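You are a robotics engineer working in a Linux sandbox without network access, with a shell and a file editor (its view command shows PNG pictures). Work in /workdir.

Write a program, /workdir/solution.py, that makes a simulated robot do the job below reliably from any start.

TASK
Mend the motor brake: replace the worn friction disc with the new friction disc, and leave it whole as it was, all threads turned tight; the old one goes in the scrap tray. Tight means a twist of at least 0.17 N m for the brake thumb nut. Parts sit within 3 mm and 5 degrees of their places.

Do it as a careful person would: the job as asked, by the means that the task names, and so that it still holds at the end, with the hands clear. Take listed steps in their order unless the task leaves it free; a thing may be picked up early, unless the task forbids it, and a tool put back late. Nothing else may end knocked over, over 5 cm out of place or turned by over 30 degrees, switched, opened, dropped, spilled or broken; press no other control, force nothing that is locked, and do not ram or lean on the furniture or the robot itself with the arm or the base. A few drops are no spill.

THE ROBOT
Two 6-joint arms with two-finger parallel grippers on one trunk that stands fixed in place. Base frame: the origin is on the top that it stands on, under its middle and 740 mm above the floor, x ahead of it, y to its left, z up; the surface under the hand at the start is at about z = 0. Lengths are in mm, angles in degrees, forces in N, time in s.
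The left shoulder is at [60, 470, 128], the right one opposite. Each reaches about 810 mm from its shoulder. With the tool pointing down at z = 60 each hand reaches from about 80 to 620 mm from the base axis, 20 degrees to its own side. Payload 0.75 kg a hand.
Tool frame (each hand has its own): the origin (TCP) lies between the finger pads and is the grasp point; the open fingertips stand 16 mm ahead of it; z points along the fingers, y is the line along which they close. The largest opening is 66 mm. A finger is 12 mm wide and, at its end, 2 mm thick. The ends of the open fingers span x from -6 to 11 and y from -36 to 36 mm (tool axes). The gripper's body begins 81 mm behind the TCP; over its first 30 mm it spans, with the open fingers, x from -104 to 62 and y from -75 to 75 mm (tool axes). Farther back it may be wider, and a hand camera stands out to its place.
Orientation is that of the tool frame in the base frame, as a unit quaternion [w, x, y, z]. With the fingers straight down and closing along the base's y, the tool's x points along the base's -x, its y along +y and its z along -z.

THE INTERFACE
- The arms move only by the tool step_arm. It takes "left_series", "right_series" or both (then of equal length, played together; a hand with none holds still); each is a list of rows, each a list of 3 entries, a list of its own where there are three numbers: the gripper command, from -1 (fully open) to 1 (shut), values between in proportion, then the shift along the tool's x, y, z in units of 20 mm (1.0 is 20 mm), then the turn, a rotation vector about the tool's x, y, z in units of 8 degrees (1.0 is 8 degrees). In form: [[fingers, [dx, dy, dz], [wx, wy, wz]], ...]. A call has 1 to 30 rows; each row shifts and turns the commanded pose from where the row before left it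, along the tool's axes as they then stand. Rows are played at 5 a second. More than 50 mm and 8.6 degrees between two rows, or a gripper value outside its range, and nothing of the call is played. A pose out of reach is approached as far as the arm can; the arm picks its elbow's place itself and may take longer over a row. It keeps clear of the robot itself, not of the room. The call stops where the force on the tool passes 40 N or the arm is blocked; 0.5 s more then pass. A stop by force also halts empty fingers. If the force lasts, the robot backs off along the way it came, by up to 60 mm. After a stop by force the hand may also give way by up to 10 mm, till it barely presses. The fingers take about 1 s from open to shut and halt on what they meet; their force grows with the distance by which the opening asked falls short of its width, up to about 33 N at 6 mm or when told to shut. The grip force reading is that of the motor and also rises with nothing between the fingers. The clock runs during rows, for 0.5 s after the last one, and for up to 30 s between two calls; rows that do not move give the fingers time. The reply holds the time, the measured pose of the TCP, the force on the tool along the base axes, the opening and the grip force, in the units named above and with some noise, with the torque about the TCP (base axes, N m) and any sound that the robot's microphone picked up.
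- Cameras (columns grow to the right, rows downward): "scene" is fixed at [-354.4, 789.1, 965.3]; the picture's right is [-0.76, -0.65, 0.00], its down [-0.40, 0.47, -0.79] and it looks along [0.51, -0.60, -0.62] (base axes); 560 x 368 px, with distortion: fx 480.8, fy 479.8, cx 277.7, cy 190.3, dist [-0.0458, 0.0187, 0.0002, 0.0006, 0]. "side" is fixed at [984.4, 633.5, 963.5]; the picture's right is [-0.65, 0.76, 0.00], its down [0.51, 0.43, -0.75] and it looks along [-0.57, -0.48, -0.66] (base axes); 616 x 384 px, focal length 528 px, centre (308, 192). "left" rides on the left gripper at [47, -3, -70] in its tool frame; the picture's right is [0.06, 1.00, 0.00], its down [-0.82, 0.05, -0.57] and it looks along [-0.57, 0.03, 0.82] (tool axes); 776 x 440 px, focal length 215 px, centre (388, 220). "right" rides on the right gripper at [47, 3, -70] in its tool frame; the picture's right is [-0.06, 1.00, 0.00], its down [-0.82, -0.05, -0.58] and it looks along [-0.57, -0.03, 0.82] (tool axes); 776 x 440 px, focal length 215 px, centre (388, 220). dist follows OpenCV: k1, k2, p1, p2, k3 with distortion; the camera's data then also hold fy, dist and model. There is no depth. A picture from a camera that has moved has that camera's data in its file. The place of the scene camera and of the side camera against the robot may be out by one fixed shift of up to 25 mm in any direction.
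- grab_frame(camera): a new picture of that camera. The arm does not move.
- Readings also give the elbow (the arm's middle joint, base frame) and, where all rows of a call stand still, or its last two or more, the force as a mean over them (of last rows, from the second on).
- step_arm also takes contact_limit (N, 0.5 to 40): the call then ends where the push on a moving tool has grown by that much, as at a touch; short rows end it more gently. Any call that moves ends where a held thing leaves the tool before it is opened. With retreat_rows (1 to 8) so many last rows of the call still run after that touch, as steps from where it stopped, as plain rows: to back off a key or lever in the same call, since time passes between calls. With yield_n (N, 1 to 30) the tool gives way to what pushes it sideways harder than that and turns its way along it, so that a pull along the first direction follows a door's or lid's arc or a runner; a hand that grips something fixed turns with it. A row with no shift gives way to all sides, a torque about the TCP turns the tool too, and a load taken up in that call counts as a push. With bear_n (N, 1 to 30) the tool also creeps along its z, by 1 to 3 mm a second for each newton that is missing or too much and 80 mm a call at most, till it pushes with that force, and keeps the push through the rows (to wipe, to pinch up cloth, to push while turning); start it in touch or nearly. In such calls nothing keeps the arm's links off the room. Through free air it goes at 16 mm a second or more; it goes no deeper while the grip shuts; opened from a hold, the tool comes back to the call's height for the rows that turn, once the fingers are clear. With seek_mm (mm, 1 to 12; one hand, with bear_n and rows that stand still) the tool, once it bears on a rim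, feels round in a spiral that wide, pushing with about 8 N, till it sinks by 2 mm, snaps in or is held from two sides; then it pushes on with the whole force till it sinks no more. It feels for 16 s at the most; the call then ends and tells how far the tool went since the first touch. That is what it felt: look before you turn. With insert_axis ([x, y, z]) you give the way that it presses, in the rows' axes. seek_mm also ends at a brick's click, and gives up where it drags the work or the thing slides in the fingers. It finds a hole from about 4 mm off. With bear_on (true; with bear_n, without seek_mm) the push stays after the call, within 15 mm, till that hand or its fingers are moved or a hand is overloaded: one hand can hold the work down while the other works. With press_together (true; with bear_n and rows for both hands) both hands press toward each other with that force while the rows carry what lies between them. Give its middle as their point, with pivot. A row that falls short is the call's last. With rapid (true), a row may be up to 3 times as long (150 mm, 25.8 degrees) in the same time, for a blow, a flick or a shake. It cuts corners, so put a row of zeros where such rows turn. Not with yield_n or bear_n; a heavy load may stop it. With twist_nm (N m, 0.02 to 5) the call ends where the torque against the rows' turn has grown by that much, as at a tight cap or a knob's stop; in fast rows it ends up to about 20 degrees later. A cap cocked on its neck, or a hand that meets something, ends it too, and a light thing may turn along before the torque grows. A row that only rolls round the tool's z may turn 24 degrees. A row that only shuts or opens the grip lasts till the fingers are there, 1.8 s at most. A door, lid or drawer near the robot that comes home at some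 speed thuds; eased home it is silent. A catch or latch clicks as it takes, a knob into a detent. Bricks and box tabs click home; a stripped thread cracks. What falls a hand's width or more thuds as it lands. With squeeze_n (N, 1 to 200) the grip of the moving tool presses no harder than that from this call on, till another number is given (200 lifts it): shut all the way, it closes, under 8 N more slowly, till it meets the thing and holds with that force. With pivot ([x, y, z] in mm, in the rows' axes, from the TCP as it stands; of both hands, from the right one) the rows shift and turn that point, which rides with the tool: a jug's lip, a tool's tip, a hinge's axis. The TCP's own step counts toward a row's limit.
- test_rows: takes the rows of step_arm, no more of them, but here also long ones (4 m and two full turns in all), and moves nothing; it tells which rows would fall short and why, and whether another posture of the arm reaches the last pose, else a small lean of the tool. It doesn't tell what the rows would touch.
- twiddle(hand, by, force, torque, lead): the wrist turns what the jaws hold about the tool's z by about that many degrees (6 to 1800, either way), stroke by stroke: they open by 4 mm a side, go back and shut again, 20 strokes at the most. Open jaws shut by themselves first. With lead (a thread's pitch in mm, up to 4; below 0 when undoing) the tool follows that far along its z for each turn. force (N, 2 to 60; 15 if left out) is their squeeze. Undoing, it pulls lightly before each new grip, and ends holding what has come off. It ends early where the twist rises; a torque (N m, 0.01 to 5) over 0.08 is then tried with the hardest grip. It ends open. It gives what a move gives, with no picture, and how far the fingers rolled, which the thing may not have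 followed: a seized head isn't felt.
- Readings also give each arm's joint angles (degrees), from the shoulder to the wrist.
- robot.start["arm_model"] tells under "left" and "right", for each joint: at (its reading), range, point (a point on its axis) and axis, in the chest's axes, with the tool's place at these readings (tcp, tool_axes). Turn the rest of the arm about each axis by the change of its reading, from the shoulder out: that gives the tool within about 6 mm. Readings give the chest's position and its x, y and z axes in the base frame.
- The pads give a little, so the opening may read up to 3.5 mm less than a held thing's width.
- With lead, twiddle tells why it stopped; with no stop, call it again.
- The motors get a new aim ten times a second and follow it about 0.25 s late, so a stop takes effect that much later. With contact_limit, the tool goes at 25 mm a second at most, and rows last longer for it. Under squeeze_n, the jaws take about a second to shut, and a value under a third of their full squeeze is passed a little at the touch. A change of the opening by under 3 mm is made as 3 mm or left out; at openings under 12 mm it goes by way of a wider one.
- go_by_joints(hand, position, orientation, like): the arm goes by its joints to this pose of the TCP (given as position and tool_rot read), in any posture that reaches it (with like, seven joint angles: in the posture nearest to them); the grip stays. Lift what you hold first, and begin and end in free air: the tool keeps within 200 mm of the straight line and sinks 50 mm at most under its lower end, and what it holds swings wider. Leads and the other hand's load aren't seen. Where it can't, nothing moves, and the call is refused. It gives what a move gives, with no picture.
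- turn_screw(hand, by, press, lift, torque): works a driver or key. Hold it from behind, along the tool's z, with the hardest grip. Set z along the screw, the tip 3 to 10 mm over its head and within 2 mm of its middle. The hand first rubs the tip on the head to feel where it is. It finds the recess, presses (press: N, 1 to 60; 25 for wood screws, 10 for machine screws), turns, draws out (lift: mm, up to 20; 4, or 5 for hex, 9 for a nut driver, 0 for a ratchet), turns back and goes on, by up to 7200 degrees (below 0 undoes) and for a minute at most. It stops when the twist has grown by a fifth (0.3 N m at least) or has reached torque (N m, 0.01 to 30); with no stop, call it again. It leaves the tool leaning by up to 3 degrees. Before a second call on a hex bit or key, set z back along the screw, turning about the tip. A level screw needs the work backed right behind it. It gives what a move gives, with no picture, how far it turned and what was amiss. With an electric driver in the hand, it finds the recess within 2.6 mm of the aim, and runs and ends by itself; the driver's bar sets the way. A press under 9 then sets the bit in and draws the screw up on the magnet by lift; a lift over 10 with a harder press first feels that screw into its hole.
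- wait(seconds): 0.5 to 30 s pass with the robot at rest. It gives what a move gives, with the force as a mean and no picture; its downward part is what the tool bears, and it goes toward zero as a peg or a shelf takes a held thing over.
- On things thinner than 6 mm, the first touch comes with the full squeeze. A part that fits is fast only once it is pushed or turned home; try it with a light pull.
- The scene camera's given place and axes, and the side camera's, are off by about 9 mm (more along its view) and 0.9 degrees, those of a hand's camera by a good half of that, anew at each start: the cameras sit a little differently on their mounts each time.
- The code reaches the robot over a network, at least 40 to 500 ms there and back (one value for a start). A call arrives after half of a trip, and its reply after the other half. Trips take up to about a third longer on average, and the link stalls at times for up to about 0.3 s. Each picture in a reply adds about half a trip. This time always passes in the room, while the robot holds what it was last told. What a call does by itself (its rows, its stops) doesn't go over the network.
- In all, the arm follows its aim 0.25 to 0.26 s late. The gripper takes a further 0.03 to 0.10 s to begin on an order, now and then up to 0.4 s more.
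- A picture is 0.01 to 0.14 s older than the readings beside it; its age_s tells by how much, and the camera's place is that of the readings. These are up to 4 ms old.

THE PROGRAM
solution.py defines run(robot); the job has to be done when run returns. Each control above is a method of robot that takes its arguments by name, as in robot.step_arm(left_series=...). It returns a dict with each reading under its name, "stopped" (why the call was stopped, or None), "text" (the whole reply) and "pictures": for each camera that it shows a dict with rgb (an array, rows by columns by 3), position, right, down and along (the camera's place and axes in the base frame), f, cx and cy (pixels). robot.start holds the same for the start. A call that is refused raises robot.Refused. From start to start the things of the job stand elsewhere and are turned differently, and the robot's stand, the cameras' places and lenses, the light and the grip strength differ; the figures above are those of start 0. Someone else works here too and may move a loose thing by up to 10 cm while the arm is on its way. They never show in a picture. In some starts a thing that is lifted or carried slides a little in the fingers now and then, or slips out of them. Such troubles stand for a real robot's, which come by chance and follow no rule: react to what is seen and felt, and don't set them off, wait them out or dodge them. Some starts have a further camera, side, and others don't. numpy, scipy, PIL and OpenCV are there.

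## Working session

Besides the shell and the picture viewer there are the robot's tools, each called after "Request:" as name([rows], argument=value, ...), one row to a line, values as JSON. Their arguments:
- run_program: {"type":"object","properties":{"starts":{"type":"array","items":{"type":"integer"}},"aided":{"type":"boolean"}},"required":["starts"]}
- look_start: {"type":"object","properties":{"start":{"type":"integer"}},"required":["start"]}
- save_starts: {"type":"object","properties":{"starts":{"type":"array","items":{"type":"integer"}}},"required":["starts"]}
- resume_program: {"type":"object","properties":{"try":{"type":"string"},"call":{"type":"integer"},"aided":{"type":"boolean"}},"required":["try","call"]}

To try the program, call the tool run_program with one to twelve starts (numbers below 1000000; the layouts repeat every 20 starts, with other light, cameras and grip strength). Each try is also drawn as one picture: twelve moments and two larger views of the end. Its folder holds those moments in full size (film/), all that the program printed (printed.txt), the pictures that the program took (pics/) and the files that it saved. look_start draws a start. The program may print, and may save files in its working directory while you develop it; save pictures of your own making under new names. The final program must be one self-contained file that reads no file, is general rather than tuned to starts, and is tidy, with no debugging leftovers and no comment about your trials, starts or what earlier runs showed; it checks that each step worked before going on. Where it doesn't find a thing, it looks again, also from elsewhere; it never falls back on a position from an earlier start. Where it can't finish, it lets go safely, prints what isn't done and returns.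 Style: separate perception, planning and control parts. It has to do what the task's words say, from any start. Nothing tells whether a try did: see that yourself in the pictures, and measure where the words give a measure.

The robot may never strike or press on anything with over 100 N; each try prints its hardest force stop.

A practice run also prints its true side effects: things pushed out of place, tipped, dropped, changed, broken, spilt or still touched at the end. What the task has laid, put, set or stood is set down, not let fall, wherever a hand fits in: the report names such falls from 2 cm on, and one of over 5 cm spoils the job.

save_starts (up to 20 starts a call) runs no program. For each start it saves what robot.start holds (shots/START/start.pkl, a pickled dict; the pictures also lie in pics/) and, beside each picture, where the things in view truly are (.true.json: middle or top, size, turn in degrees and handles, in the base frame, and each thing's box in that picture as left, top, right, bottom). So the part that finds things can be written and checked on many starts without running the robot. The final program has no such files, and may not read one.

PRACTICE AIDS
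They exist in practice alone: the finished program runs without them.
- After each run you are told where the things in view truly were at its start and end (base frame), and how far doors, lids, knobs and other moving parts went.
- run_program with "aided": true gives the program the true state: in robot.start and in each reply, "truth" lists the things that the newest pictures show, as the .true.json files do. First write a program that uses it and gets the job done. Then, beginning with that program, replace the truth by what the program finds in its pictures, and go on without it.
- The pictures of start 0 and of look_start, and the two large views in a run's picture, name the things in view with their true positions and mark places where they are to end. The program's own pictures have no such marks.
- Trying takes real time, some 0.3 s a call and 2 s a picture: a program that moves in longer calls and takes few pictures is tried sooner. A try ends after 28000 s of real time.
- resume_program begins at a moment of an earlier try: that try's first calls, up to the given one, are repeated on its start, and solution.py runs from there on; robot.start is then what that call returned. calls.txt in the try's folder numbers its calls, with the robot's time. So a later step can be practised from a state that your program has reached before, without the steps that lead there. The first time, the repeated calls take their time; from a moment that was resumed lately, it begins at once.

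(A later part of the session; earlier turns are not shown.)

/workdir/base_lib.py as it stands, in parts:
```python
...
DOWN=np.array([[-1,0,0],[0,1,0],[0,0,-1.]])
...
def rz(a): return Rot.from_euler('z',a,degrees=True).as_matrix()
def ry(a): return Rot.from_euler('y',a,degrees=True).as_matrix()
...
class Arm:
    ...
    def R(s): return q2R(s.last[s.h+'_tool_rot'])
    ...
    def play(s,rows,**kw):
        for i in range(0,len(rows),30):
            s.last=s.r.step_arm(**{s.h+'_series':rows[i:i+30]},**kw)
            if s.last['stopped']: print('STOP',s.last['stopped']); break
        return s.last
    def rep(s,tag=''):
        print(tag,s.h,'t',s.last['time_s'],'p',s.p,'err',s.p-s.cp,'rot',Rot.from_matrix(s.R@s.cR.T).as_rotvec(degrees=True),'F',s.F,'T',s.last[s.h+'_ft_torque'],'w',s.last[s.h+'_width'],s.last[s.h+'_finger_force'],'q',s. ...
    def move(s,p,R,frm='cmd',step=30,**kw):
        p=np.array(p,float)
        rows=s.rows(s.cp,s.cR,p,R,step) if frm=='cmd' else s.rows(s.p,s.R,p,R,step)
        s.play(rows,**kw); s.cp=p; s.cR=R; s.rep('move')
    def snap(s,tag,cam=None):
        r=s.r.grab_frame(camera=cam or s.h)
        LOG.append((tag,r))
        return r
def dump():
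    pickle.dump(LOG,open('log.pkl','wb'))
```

```bash
cd /workdir; ls runs/002_start0 runs/002_start0/pics; cat runs/002_start0/printed.txt | head -40; head -20 runs/002_start0/calls.txt
```

```text
runs/002_start0:
calls.txt
film
film.png
log.pkl
pics
printed.txt
solution.py

runs/002_start0/pics:
000_left.json
000_left.png
000_right.json
000_right.png
000_scene.json
000_scene.png
000_side.json
000_side.png
017_left.json
017_left.png
020_left.json
020_left.png
022_left.json
022_left.png
026_left.json
026_left.png
029_left.json
029_left.png
033_left.json
033_left.png
035_left.json
035_left.png
['Refused', 'start']
move right t 2.0 p [ 282.2 -298.   298.8] err [ 2.2  2.  -1.2] rot [0.   0.57 0.  ] F [7.  6.1 7.2] T [-0.17, 0.06, -0.05] w 66.0 0.0 q [37.5, -13.1, 0.0, 90.7, 0.4, 103.0, 37.6]
time_s: 2.0
left_position: [273.4, 97.9, 304.0]
left_tool_rot: [-0.003, 0.001, 1.0, 0.007]
left_ft_force: [-3.5, 6.7, -7.0]
left_ft_torque: [-0.33, -0.13, -0.07]
left_width: 66.0
left_finger_force: 0.1
left_joint angles: [60.2, 18.7, 0.0, 49.6, -0.1, 112.5, 60.0]
left_elbow: [135.9, 337.0, 393.1]
right_position: [282.2, -298.0, 298.8]
right_tool_rot: [-0.005, 0.0, 1.0, 0.0]
right_ft_force: [7.0, 6.1, 7.2]
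right_ft_torque: [-0.17, 0.06, -0.05]
right_width: 66.0
right_finger_force: 0.0
right_joint angles: [37.5, -13.1, 0.0, 90.7, 0.4, 103.0, 37.6]
right_elbow: [52.0, -475.8, 433.9]
right joints allow a turn about the tool's z of: [130.0, -210.0]
chest position: [-0.0, 0.1, 128.2]
chest axes: [[1.0, 0.0, 0.0], [0.0, 1.0, 0.0], [0.0, 0.0, 1.0]]
dict_keys(['stopped', 'text', 'time_s', 'left_position', 'left_tool_rot', 'left_ft_force', 'left_ft_torque', 'left_width', 'left_finger_force', 'left_joint angles', 'left_elbow', 'right_position', 'right_tool_rot', 'right_ft_force', 'right_ft_torque', 'right_width', 'right_finger_force', 'right_joint angles', 'right_elbow', "right joints allow a turn about the tool's z of", 'chest position', 'chest axes', 'truth', 'pictures']) dict_keys([])
still right t 3.1 p [ 282.2 -298.8  298.1] err [ 2.2  1.2 -1.9] rot [-0.11  0.69 -0.11] F [6.6 6.2 7.3] T [-0.27, 0.19, -0.06] w 66.0 0.0 q [37.3, -13.2, 0.0, 90.9, 0.4, 103.0, 37.5]
still right t 4.2 p [ 282.1 -298.8  298. ] err [ 2.1  1.2 -2. ] rot [-0.11  0.69 -0.11] F [6.5 5.9 6. ] T [-0.23, 0.19, -0.06] w 66.0 0.1 q [37.3, -13.2, 0.0, 90.9, 0.4, 102.9, 37.5]
move right t 5.1 p [ 282.1 -298.9  297.9] err [ 1.1  1.1 -2.1] rot [ 0.    0.69 -0.11] F [3.6 3.4 2.2] T [-0.22, 0.16, -0.1] w 66.0 0.1 q [37.3, -13.3, 0.0, 90.9, 0.4, 102.9, 37.5]
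move right t 6.0 p [ 282.4 -299.8  298.1] err [ 0.4  0.2 -1.9] rot [ 0.    0.69 -0.11] F [2.7 2.8 2.7] T [-0.2, 0.1, 0.0] w 66.0 0.1 q [37.2, -13.3, 0.0, 90.9, 0.4, 102.9, 37.3]
move right t 6.9 p [ 282.9 -300.2  298.1] err [-0.1 -0.2 -1.9] rot [ 0.    0.57 -0.11] F [0.5 1.3 0.2] T [-0.19, 0.13, -0.03] w 66.0 0.0 q [37.0, -13.3, 0.0, 90.9, 0.4, 102.9, 37.1]
move right t 7.8 p [ 283.5 -300.9  298.2] err [-0.5 -0.9 -1.8] rot [0.   0.57 0.  ] F [ 0.5  1.3 -0.1] T [-0.14, 0.04, -0.01] w 66.0 0.1 q [36.8, -13.3, 0.0, 90.9, 0.4, 102.9, 36.9]
move right t 8.8 p [ 283.8 -301.4  298.4] err [-1.2 -1.4 -1.6] rot [0.11 0.57 0.  ] F [0.  0.6 0.7] T [-0.29, 0.2, -0.06] w 66.0 0.1 q [36.7, -13.3, 0.0, 90.9, 0.4, 102.8, 36.8]
move right t 9.7 p [ 283.9 -301.4  298.5] err [-1.1 -1.4 -2.5] rot [0.11 0.46 0.  ] F [-2.2 -0.5 -4.7] T [-0.09, -0.01, -0.04] w 66.0 0.1 q [36.7, -13.3, 0.0, 90.9, 0.4, 102.8, 36.8]
move right t 10.5 p [ 284.3 -301.1  299.4] err [-0.7 -1.1 -2.6] rot [0.23 0.34 0.  ] F [-4.3 -2.5 -7.2] T [0.12, -0.25, -0.02] w 66.0 0.1 q [36.7, -13.3, 0.0, 90.7, 0.4, 102.8, 36.8]
move right t 11.4 p [ 284.6 -301.1  300.7] err [-0.4 -1.1 -2.3] rot [0.34 0.34 0.  ] F [-3.7 -2.  -7.4] T [0.14, -0.28, -0.03] w 66.0 0.0 q [36.7, -13.3, 0.0, 90.4, 0.4, 103.0, 36.8]
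move right t 12.3 p [ 284.2 -301.2  301.8] err [-0.8 -1.2 -2.2] rot [0.34 0.34 0.  ] F [-4.1 -2.7 -8. ] T [0.14, -0.3, -0.01] w 66.0 0.0 q [36.7, -13.3, 0.0, 90.2, 0.4, 103.2, 36.8]
move right t 13.2 p [ 284.3 -301.2  303.7] err [-0.7 -1.2 -1.3] rot [0.46 0.23 0.  ] F [-4.6 -2.1 -7.4] T [0.16, -0.31, -0.07] w 66.0 0.0 q [36.7, -13.3, 0.0, 89.9, 0.4, 103.4, 36.8]
move left t 15.1 p [399.4 146.5 221.6] err [-0.6 -3.5 -8.4] rot [ 0.61  1.46 -0.1 ] F [  8.8 -11.1   4.2] T [0.17, 0.24, 0.08] w 66.0 0.1 q [51.4, 11.1, 0.0, 80.1, -19.2, 74.9, 53.9]
move left t 16.9 p [400.1 267.6 225.6] err [ 0.1 -2.4 -4.4] rot [ 0.14  0.99 -0.09] F [ 8.1 -7.2  4.9] T [0.25, 0.21, 0.08] w 66.0 0.0 q [38.1, -5.6, 0.0, 100.3, -15.9, 66.9, 41.9]
move left t 18.7 p [401.9 389.5 225.6] err [ 1.9 -0.5 -4.4] rot [-0.45  1.1  -0.1 ] F [ 9.7 -2.6  5.8] T [0.12, 0.26, 0.05] w 66.0 0.1 q [16.8, -16.1, 0.0, 110.8, -7.1, 62.4, 18.7]
taken dict_keys(['stopped', 'text', 'taken', 'truth', 'pictures'])
move left t 21.3 p [300.4 203.9 201.3] err [0.4 3.9 1.3] rot [-0.46 -0.23 -0.11] F [-7.   8.1 -6.1] T [-0.17, -0.23, -0.04] w 66.0 0.0 q [47.8, -0.3, 0.0, 95.5, 0.2, 84.3, 47.6]
1 2.0 s step_arm
2 3.1 s step_arm
3 4.2 s step_arm
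4 5.1 s step_arm
5 6.0 s step_arm
6 6.9 s step_arm
7 7.8 s step_arm
8 8.8 s step_arm
9 9.7 s step_arm
10 10.5 s step_arm
11 11.4 s step_arm
12 12.3 s step_arm
13 13.2 s step_arm
14 15.1 s step_arm
15 15.3 s grab_frame
16 16.9 s step_arm
17 17.1 s grab_frame
18 18.7 s step_arm
19 18.9 s grab_frame
20 21.3 s step_arm
```

```bash
cd /workdir; cat > /tmp/m.py <<'E'
import cv2,numpy as np,sys
d='runs/002_start0/pics/'
a=[cv2.imread(d+f'{n:03d}_left.png')[::-1,::-1] for n in (17,20,22)]
cv2.imwrite('v/a.png',np.vstack([cv2.resize(x[0:300,100:680],None,fx=2,fy=2,interpolation=cv2.INTER_CUBIC) for x in a]))
a=[cv2.imread(d+f'{n:03d}_left.png')[::-1,::-1] for n in (26,29,33,35)]
cv2.imwrite('v/b.png',np.vstack([np.hstack(a[:2]),np.hstack(a[2:])]))
E
python3 /tmp/m.py
```

```text
(no output)
```

View /workdir/v/a.png

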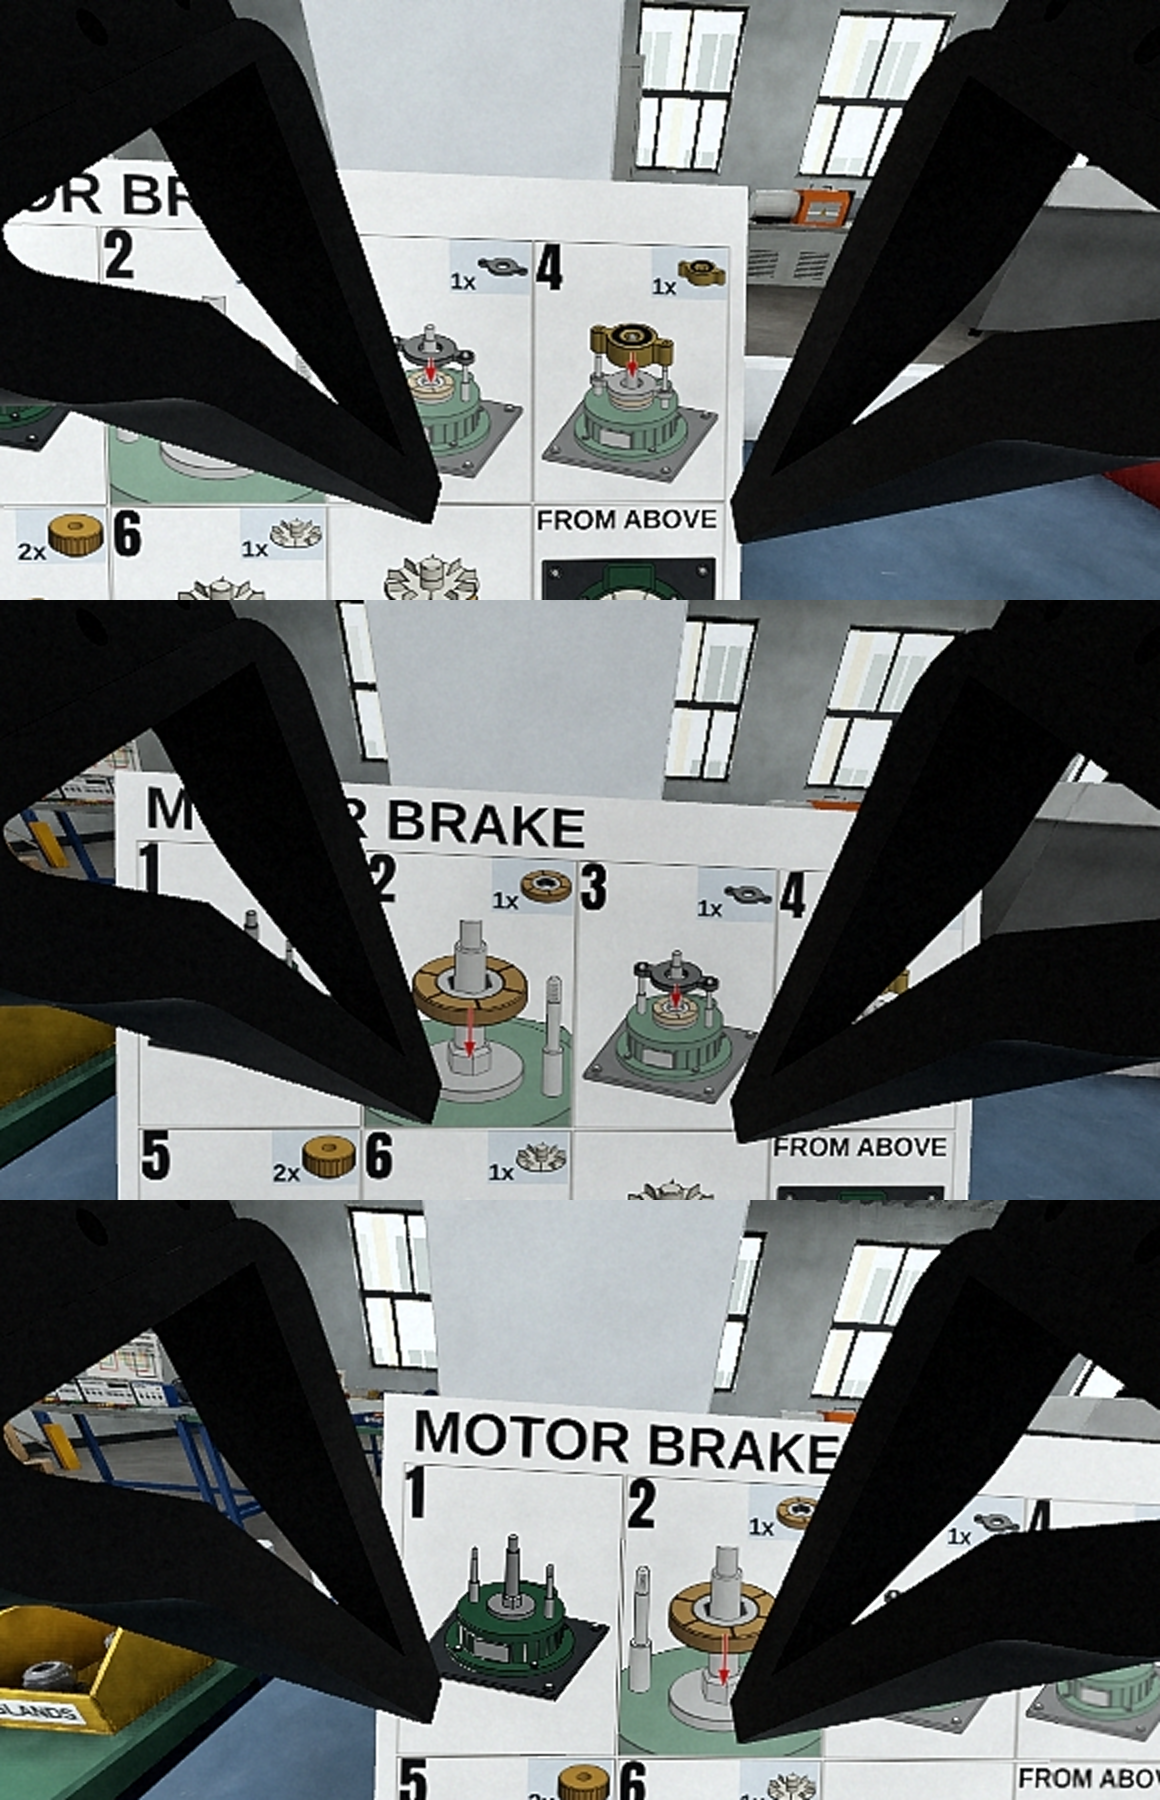

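View /workdir/v/b.png

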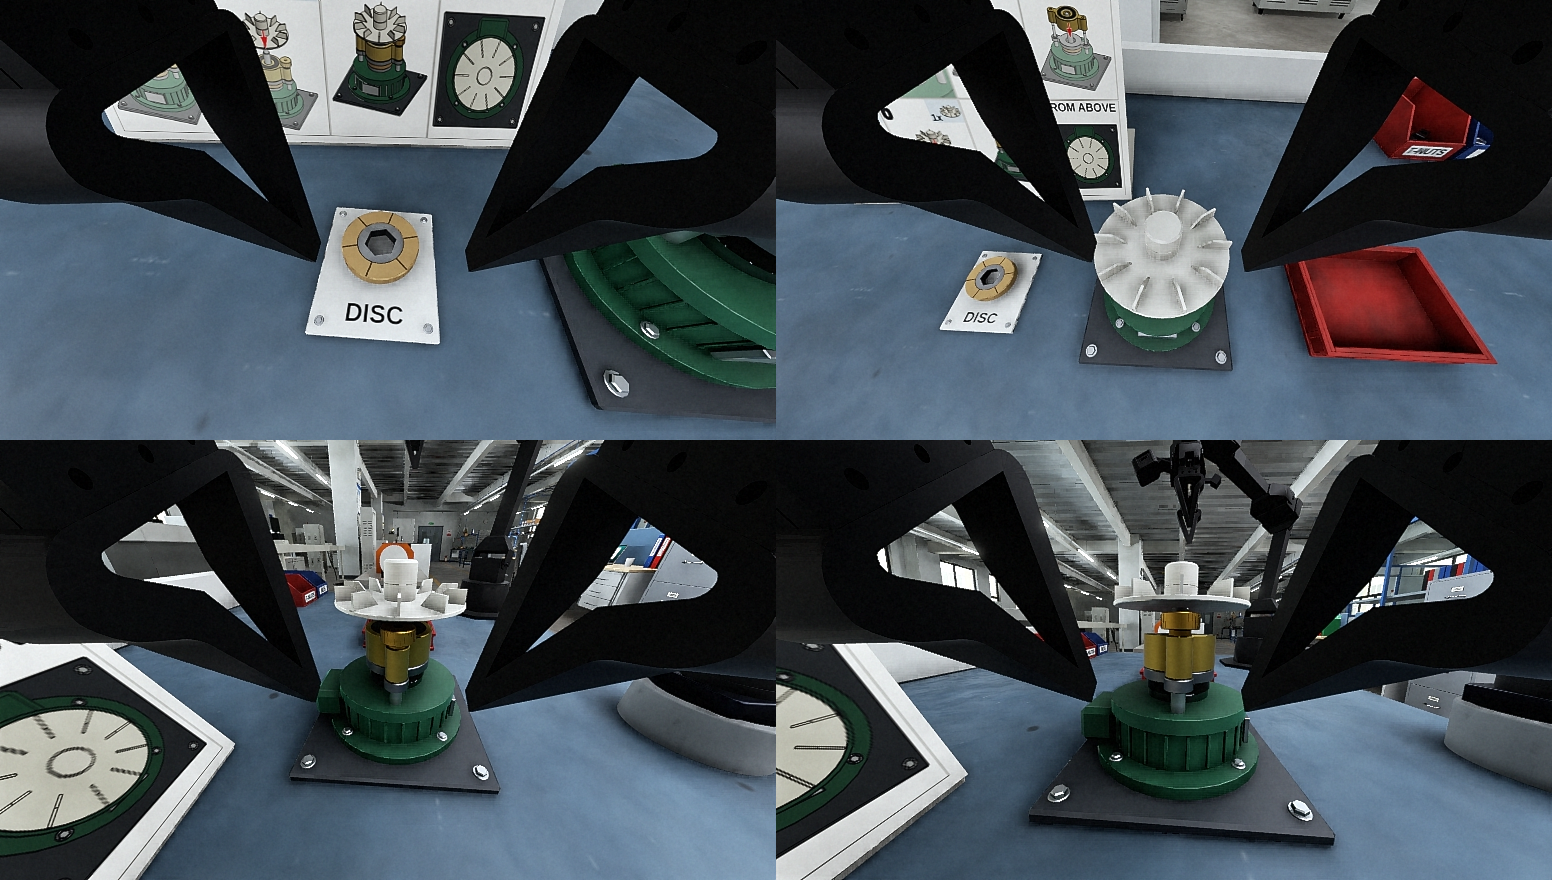

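```bash
cd /workdir; cat > /tmp/m.py <<'E'
import cv2,numpy as np,sys
d='runs/002_start0/pics/'
g=lambda n:cv2.imread(d+f'{n:03d}_left.png')[::-1,::-1]
z=lambda im,x,y,w,h,k:cv2.resize(im[y:y+h,x:x+w],None,fx=k,fy=k,interpolation=cv2.INTER_CUBIC)
cv2.imwrite('v/a.png',np.hstack([z(g(22),410,150,110,120,6),z(g(35),325,110,160,180,4)]))
E
python3 /tmp/m.py
```

```text
(no output)
```

View /workdir/v/a.png

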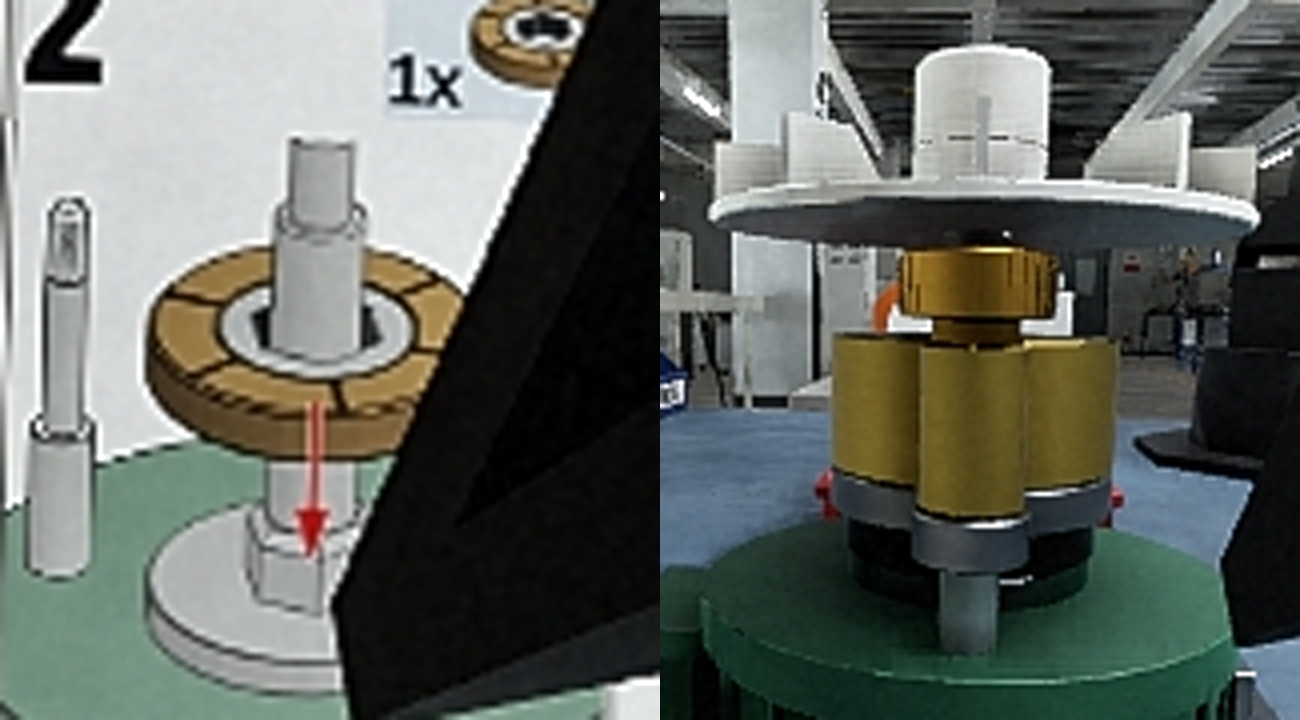

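```bash
cd /workdir; python3 - <<'E'
s=open('base_lib.py').read()
s=s.replace("LOG.append((tag,r))","LOG.append((tag,s.h,{k:v for k,v in s.last.items() if k not in('pictures','text')},r['pictures'][cam or s.h],r.get('truth')))")
s=s.replace("def dump():","""    def settle(s,n=2):
        s.play([[s.g,[0,0,0],[0,0,0]]]*n)
    def grip(s,w,**kw):
        s.g=float(np.clip(1-w/33.,-1,1)); s.play([[s.g,[0,0,0],[0,0,0]]]*3,**kw); s.rep('grip')
def dump():""")
open('base_lib.py','w').write(s)
E
cat > exp2.py <<'E'
def run(robot):
    L=Arm(robot,'left'); R=Arm(robot,'right')
    B=np.array([295,0,0.])
    R.move([200,-330,200],DOWN)
    L.move([170,250,120],rz(-90)@DOWN)
    for A in (L,R):
        for w in (66,56,46,36,26,16,0):
            A.grip(w); A.snap('finger')
        A.grip(66)
    for A,sg in ((L,1),(R,-1)):
        Rb=rz(-90*sg)@DOWN
        A.move(B+[0,sg*120,190],Rb); A.settle(); A.snap('brake')
        A.move(B+[0,sg*60,185],Rb); A.settle(); A.snap('brake')
        c=B+[0,sg*30,185]
        for d in ([20,0,0],[-20,0,0],[0,20,0],[0,-20,0],[0,0,20]):
            A.move(c+d,Rb); A.move(c,Rb); A.settle(); A.rep('at'); A.snap('rep')
        for a in (-40,40,80):
            A.move(B+rz(a*sg)@[0,sg*40,185],rz(a*sg)@Rb); A.settle(); A.snap('brake')
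        A.move(B+[0,sg*120,190],Rb)
        A.move(B+[0,sg*110,120],rz(-90*sg)@ry(-15)@DOWN); A.settle(); A.snap('brake')
        A.move(B+[-70,sg*70,120],rz(-45*sg)@ry(-15)@DOWN); A.settle(); A.snap('brake')
        A.move(B+[-80,sg*70,190],rz(-45*sg)@DOWN)
        A.move([200,sg*330,200],DOWN)
    dump()
E
cat base_lib.py exp2.py > solution.py
```

```text
(no output)
```

Request:
run_program(starts=[0], aided=true)

```text
start 0: the program ran to its end; ended at 127 s after 120 calls; force stops 0; side effects: none; picture: runs/003_start0/film.png
truly, at the start (base frame, mm): new friction disc middle [295.0, 200.0, 17.0], turned -76.0 degrees; brake armature middle [295.0, 0.0, 71.0], turned -90.0 degrees; brake magnet middle [295.0, 0.0, 89.0], turned -90.0 degrees; brake thumb nut middle [295.0, 41.0, 109.0], turned -90.0 degrees; brake thumb nut middle [295.0, -41.0, 109.0], turned -90.0 degrees; white brake fan middle [295.0, 0.0, 138.0], turned -90.0 degrees; worn friction disc middle [295.0, 0.0, 63.0], turned -90.0 degrees; scrap top [295.0, -250.0, 5.0], turned -90.0 degrees; scrap tray middle [295.0, -250.0, 18.0], turned -90.0 degrees; brake leaflet middle [513.0, 271.0, 133.0], turned -85.0 degrees
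truly, at the end (base frame, mm): new friction disc middle [295.0, 200.0, 17.0], turned -76.0 degrees; brake armature middle [295.0, 0.0, 71.0], turned -90.0 degrees; brake magnet middle [295.0, 0.0, 89.0], turned -90.0 degrees; brake thumb nut middle [295.0, 41.0, 109.0], turned -90.0 degrees; brake thumb nut middle [295.0, -41.0, 109.0], turned -90.0 degrees; white brake fan middle [295.0, 0.0, 138.0], turned -90.0 degrees; worn friction disc middle [295.0, 0.0, 63.0], turned -90.0 degrees; scrap top [295.0, -250.0, 5.0], turned -90.0 degrees; scrap tray middle [295.0, -250.0, 18.0], turned -90.0 degrees; brake leaflet middle [513.0, 271.0, 133.0], turned -85.0 degrees
73  0.  ] F [ 8.8 16.2  3.8] T [-0.23, 0.19, -0.05] w 66.0 0.1 q [60.9, 26.9, 0.0, 62.2, -0.1, 92.5, -29.1]
move right t 98.7 p [294.8 -32.3 187.7] err [-0.2 -2.3  2.7] rot [ 0.08 -0.24  0.16] F [ -7.1 -15.7  -5.7] T [0.25, -0.11, 0.03] w 66.0 0.0 q [61.8, 28.9, 0.0, 56.2, -0.1, 94.7, -28.3]
at right t 99.7 p [295.  -31.5 187.9] err [ 0.  -1.5  2.9] rot [ 0.24 -0.24  0.16] F [ -7.6 -14.7  -6.8] T [0.31, -0.11, 0.04] w 66.0 0.1 q [61.9, 29.1, 0.0, 55.9, -0.1, 94.8, -28.3]
move right t 100.9 p [294.8 -31.1 207.1] err [-0.2 -1.1  2.1] rot [ 0.16 -0.16  0.16] F [ -8.1 -15.9  -6.8] T [0.26, -0.12, 0.05] w 66.0 0.0 q [61.9, 29.8, 0.0, 51.0, -0.1, 99.0, -28.3]
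move right t 101.8 p [295.7 -29.7 189.3] err [0.7 0.3 4.3] rot [-0.   -0.16  0.16] F [2.1 6.2 4.8] T [-0.23, 0.17, 0.0] w 66.0 0.0 q [61.9, 29.8, 0.0, 54.4, -0.1, 95.8, -28.3]
at right t 102.9 p [295.6 -29.8 187.5] err [0.6 0.2 2.5] rot [-0.   -0.16  0.16] F [4.6 5.8 4.9] T [-0.28, 0.21, 0.04] w 66.0 0.1 q [61.9, 29.8, 0.0, 54.8, -0.1, 95.5, -28.3]
move right t 104.9 p [319.7 -30.7 188.8] err [-1.01 -0.06  3.8 ] rot [ 0.01 -0.26 -0.31] F [-10.1 -15.   -7. ] T [0.03, -0.09, -0.01] w 66.0 0.0 q [59.5, 32.8, 0.0, 49.4, -0.2, 97.7, -70.3]
move right t 109.2 p [271.8 -28.9 172.9] err [  2.51   1.74 -12.1 ] rot [-1.58  0.4   0.16] F [ 8.9 17.9  3.8] T [-0.23, 0.19, 0.02] w 66.0 0.0 q [64.5, 28.4, 0.0, 59.9, -0.3, 93.3, 14.2]
move right t 112.5 p [256.7  -8.2 188.7] err [ 1.09 -1.25  3.7 ] rot [-0.2  -0.36  0.1 ] F [ -3.8 -11.8  -3.9] T [0.05, -0.02, 0.0] w 66.0 0.0 q [67.0, 30.6, 0.0, 53.2, -0.3, 96.2, 56.8]
move right t 116.7 p [ 295.6 -117.8  182.1] err [ 0.6  2.2 -7.9] rot [-1.22  0.73 -0.32] F [ 7.8 11.3  3.4] T [-0.29, 0.09, -0.03] w 66.0 0.1 q [56.3, 13.9, 0.0, 80.5, -0.1, 87.0, -33.5]
move right t 118.0 p [ 295.2 -109.5  114. ] err [ 0.2  0.5 -6. ] rot [-1.36  0.45  0.3 ] F [ 6.4 10.7  1.3] T [-0.21, 0.08, 0.04] w 66.0 0.1 q [52.9, 10.3, 0.0, 100.1, 10.0, 59.4, -41.8]
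move right t 121.3 p [225.  -72.4 119.7] err [ 0.  -2.4 -0.3] rot [-0.16 -0.01  0.3 ] F [-1.  -8.2 -2.6] T [0.27, -0.01, 0.04] w 66.0 0.0 q [70.4, 8.3, 0.0, 101.9, -7.6, 56.6, 28.5]
move right t 124.0 p [213.8 -71.8 193.1] err [-1.2 -1.8  3.1] rot [ 0.2  -0.78  0.03] F [ -4.7 -11.7  -5.1] T [0.11, -0.14, 0.01] w 66.0 0.1 q [69.2, 13.0, 0.0, 79.7, -0.6, 86.8, 24.1]
move right t 126.4 p [ 202.  -326.7  200.9] err [2.  3.3 0.9] rot [ 0.46 -0.23  0.57] F [4.8 6.2 3. ] T [0.15, -0.26, -0.04] w 66.0 0.1 q [45.2, -30.2, 0.0, 123.4, 0.1, 86.4, 44.6]
```

```bash
cd /workdir; grep -E "^(at|STOP)" runs/003_start0/printed.txt | cut -c1-110; grep -E "^grip" runs/003_start0/printed.txt | sed 's/.* w /w /' | cut -c1-14|tr '\n' ';'; cat > /tmp/m.py <<'E'
import cv2,numpy as np,pickle
L=pickle.load(open('runs/003_start0/log.pkl','rb'))
print([(i,l[0],l[1][0]) for i,l in enumerate(L)])
g=lambda i:L[i][3]['rgb'][::-1,::-1,::-1]
a=[g(i) for i in (0,3,6,15,16,22,24,25)]
cv2.imwrite('v/a.png',np.vstack([np.hstack(a[i:i+2]) for i in range(0,8,2)]))
E
python3 /tmp/m.py
```

```text
at left t 43.6 p [297.5  29.3 172.9] err [  2.5  -0.7 -12.1] rot [ 1.13  0.49 -0.32] F [  9.8 -18.    5.4] T [
at left t 46.9 p [293.8  31.  186.9] err [-1.2  1.   1.9] rot [-0.32 -0.32 -0.08] F [-8.1 15.  -6.9] T [-0.31,
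at left t 50.1 p [295.8  32.5 186.7] err [0.8 2.5 1.7] rot [-0.32 -0.32 -0.32] F [-7.8 14.7 -6.9] T [-0.32, -0
at left t 53.3 p [295.1  28.6 172.5] err [  0.1  -1.4 -12.5] rot [ 1.3   0.49 -0.16] F [  9.  -17.7   4.6] T [
at left t 56.4 p [295.6  28.9 174. ] err [  0.6  -1.1 -11. ] rot [ 1.05  0.41 -0.16] F [  9.3 -16.9   5.3] T [
at right t 90.2 p [296.4 -28.5 172. ] err [  1.4   1.5 -13. ] rot [-1.46  0.81  0.08] F [10.1 18.1  4. ] T [-0
at right t 93.4 p [293.3 -30.3 187.9] err [-1.7 -0.3  2.9] rot [ 0.16 -0.16  0.  ] F [ -8.9 -14.4  -5.5] T [0.
at right t 96.6 p [295.2 -27.8 171.9] err [  0.2   2.2 -13.1] rot [-1.54  0.73  0.  ] F [ 9.5 18.1  4.9] T [-0
at right t 99.7 p [295.  -31.5 187.9] err [ 0.  -1.5  2.9] rot [ 0.24 -0.24  0.16] F [ -7.6 -14.7  -6.8] T [0.
at right t 102.9 p [295.6 -29.8 187.5] err [0.6 0.2 2.5] rot [-0.   -0.16  0.16] F [4.6 5.8 4.9] T [-0.28, 0.2
w 66.0 0.1 q [;w 55.9 0.0 q [;w 46.1 0.0 q [;w 36.0 0.0 q [;w 26.0 0.2 q [;w 16.0 0.0 q [;w 0.0 26.0 q [;w 66.0 0.0 q [;w 66.0 0.0 q [;w 55.9 0.0 q [;w 46.1 0.0 q [;w 36.0 0.1 q [;w 26.0 0.0 q [;w 16.0 0.1 q [;w 0.0 26.4 q [;w 66.0 0.0 q [;[(0, 'finger', 'l'), (1, 'finger', 'l'), (2, 'finger', 'l'), (3, 'finger', 'l'), (4, 'finger', 'l'), (5, 'finger', 'l'), (6, 'finger', 'l'), (7, 'finger', 'r'), (8, 'finger', 'r'), (9, 'finger', 'r'), (10, 'finger', 'r'), (11, 'finger', 'r'), (12, 'finger', 'r'), (13, 'finger', 'r'), (14, 'brake', 'l'), (15, 'brake', 'l'), (16, 'rep', 'l'), (17, 'rep', 'l'), (18, 'rep', 'l'), (19, 'rep', 'l'), (20, 'rep', 'l'), (21, 'brake', 'l'), (22, 'brake', 'l'), (23, 'brake', 'l'), (24, 'brake', 'l'), (25, 'brake', 'l'), (26, 'brake', 'r'), (27, 'brake', 'r'), (28, 'rep', 'r'), (29, 'rep', 'r'), (30, 'rep', 'r'), (31, 'rep', 'r'), (32, 'rep', 'r'), (33, 'brake', 'r'), (34, 'brake',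 'r'), (35, 'brake', 'r'), (36, 'brake', 'r'), (37, 'brake', 'r')]
```

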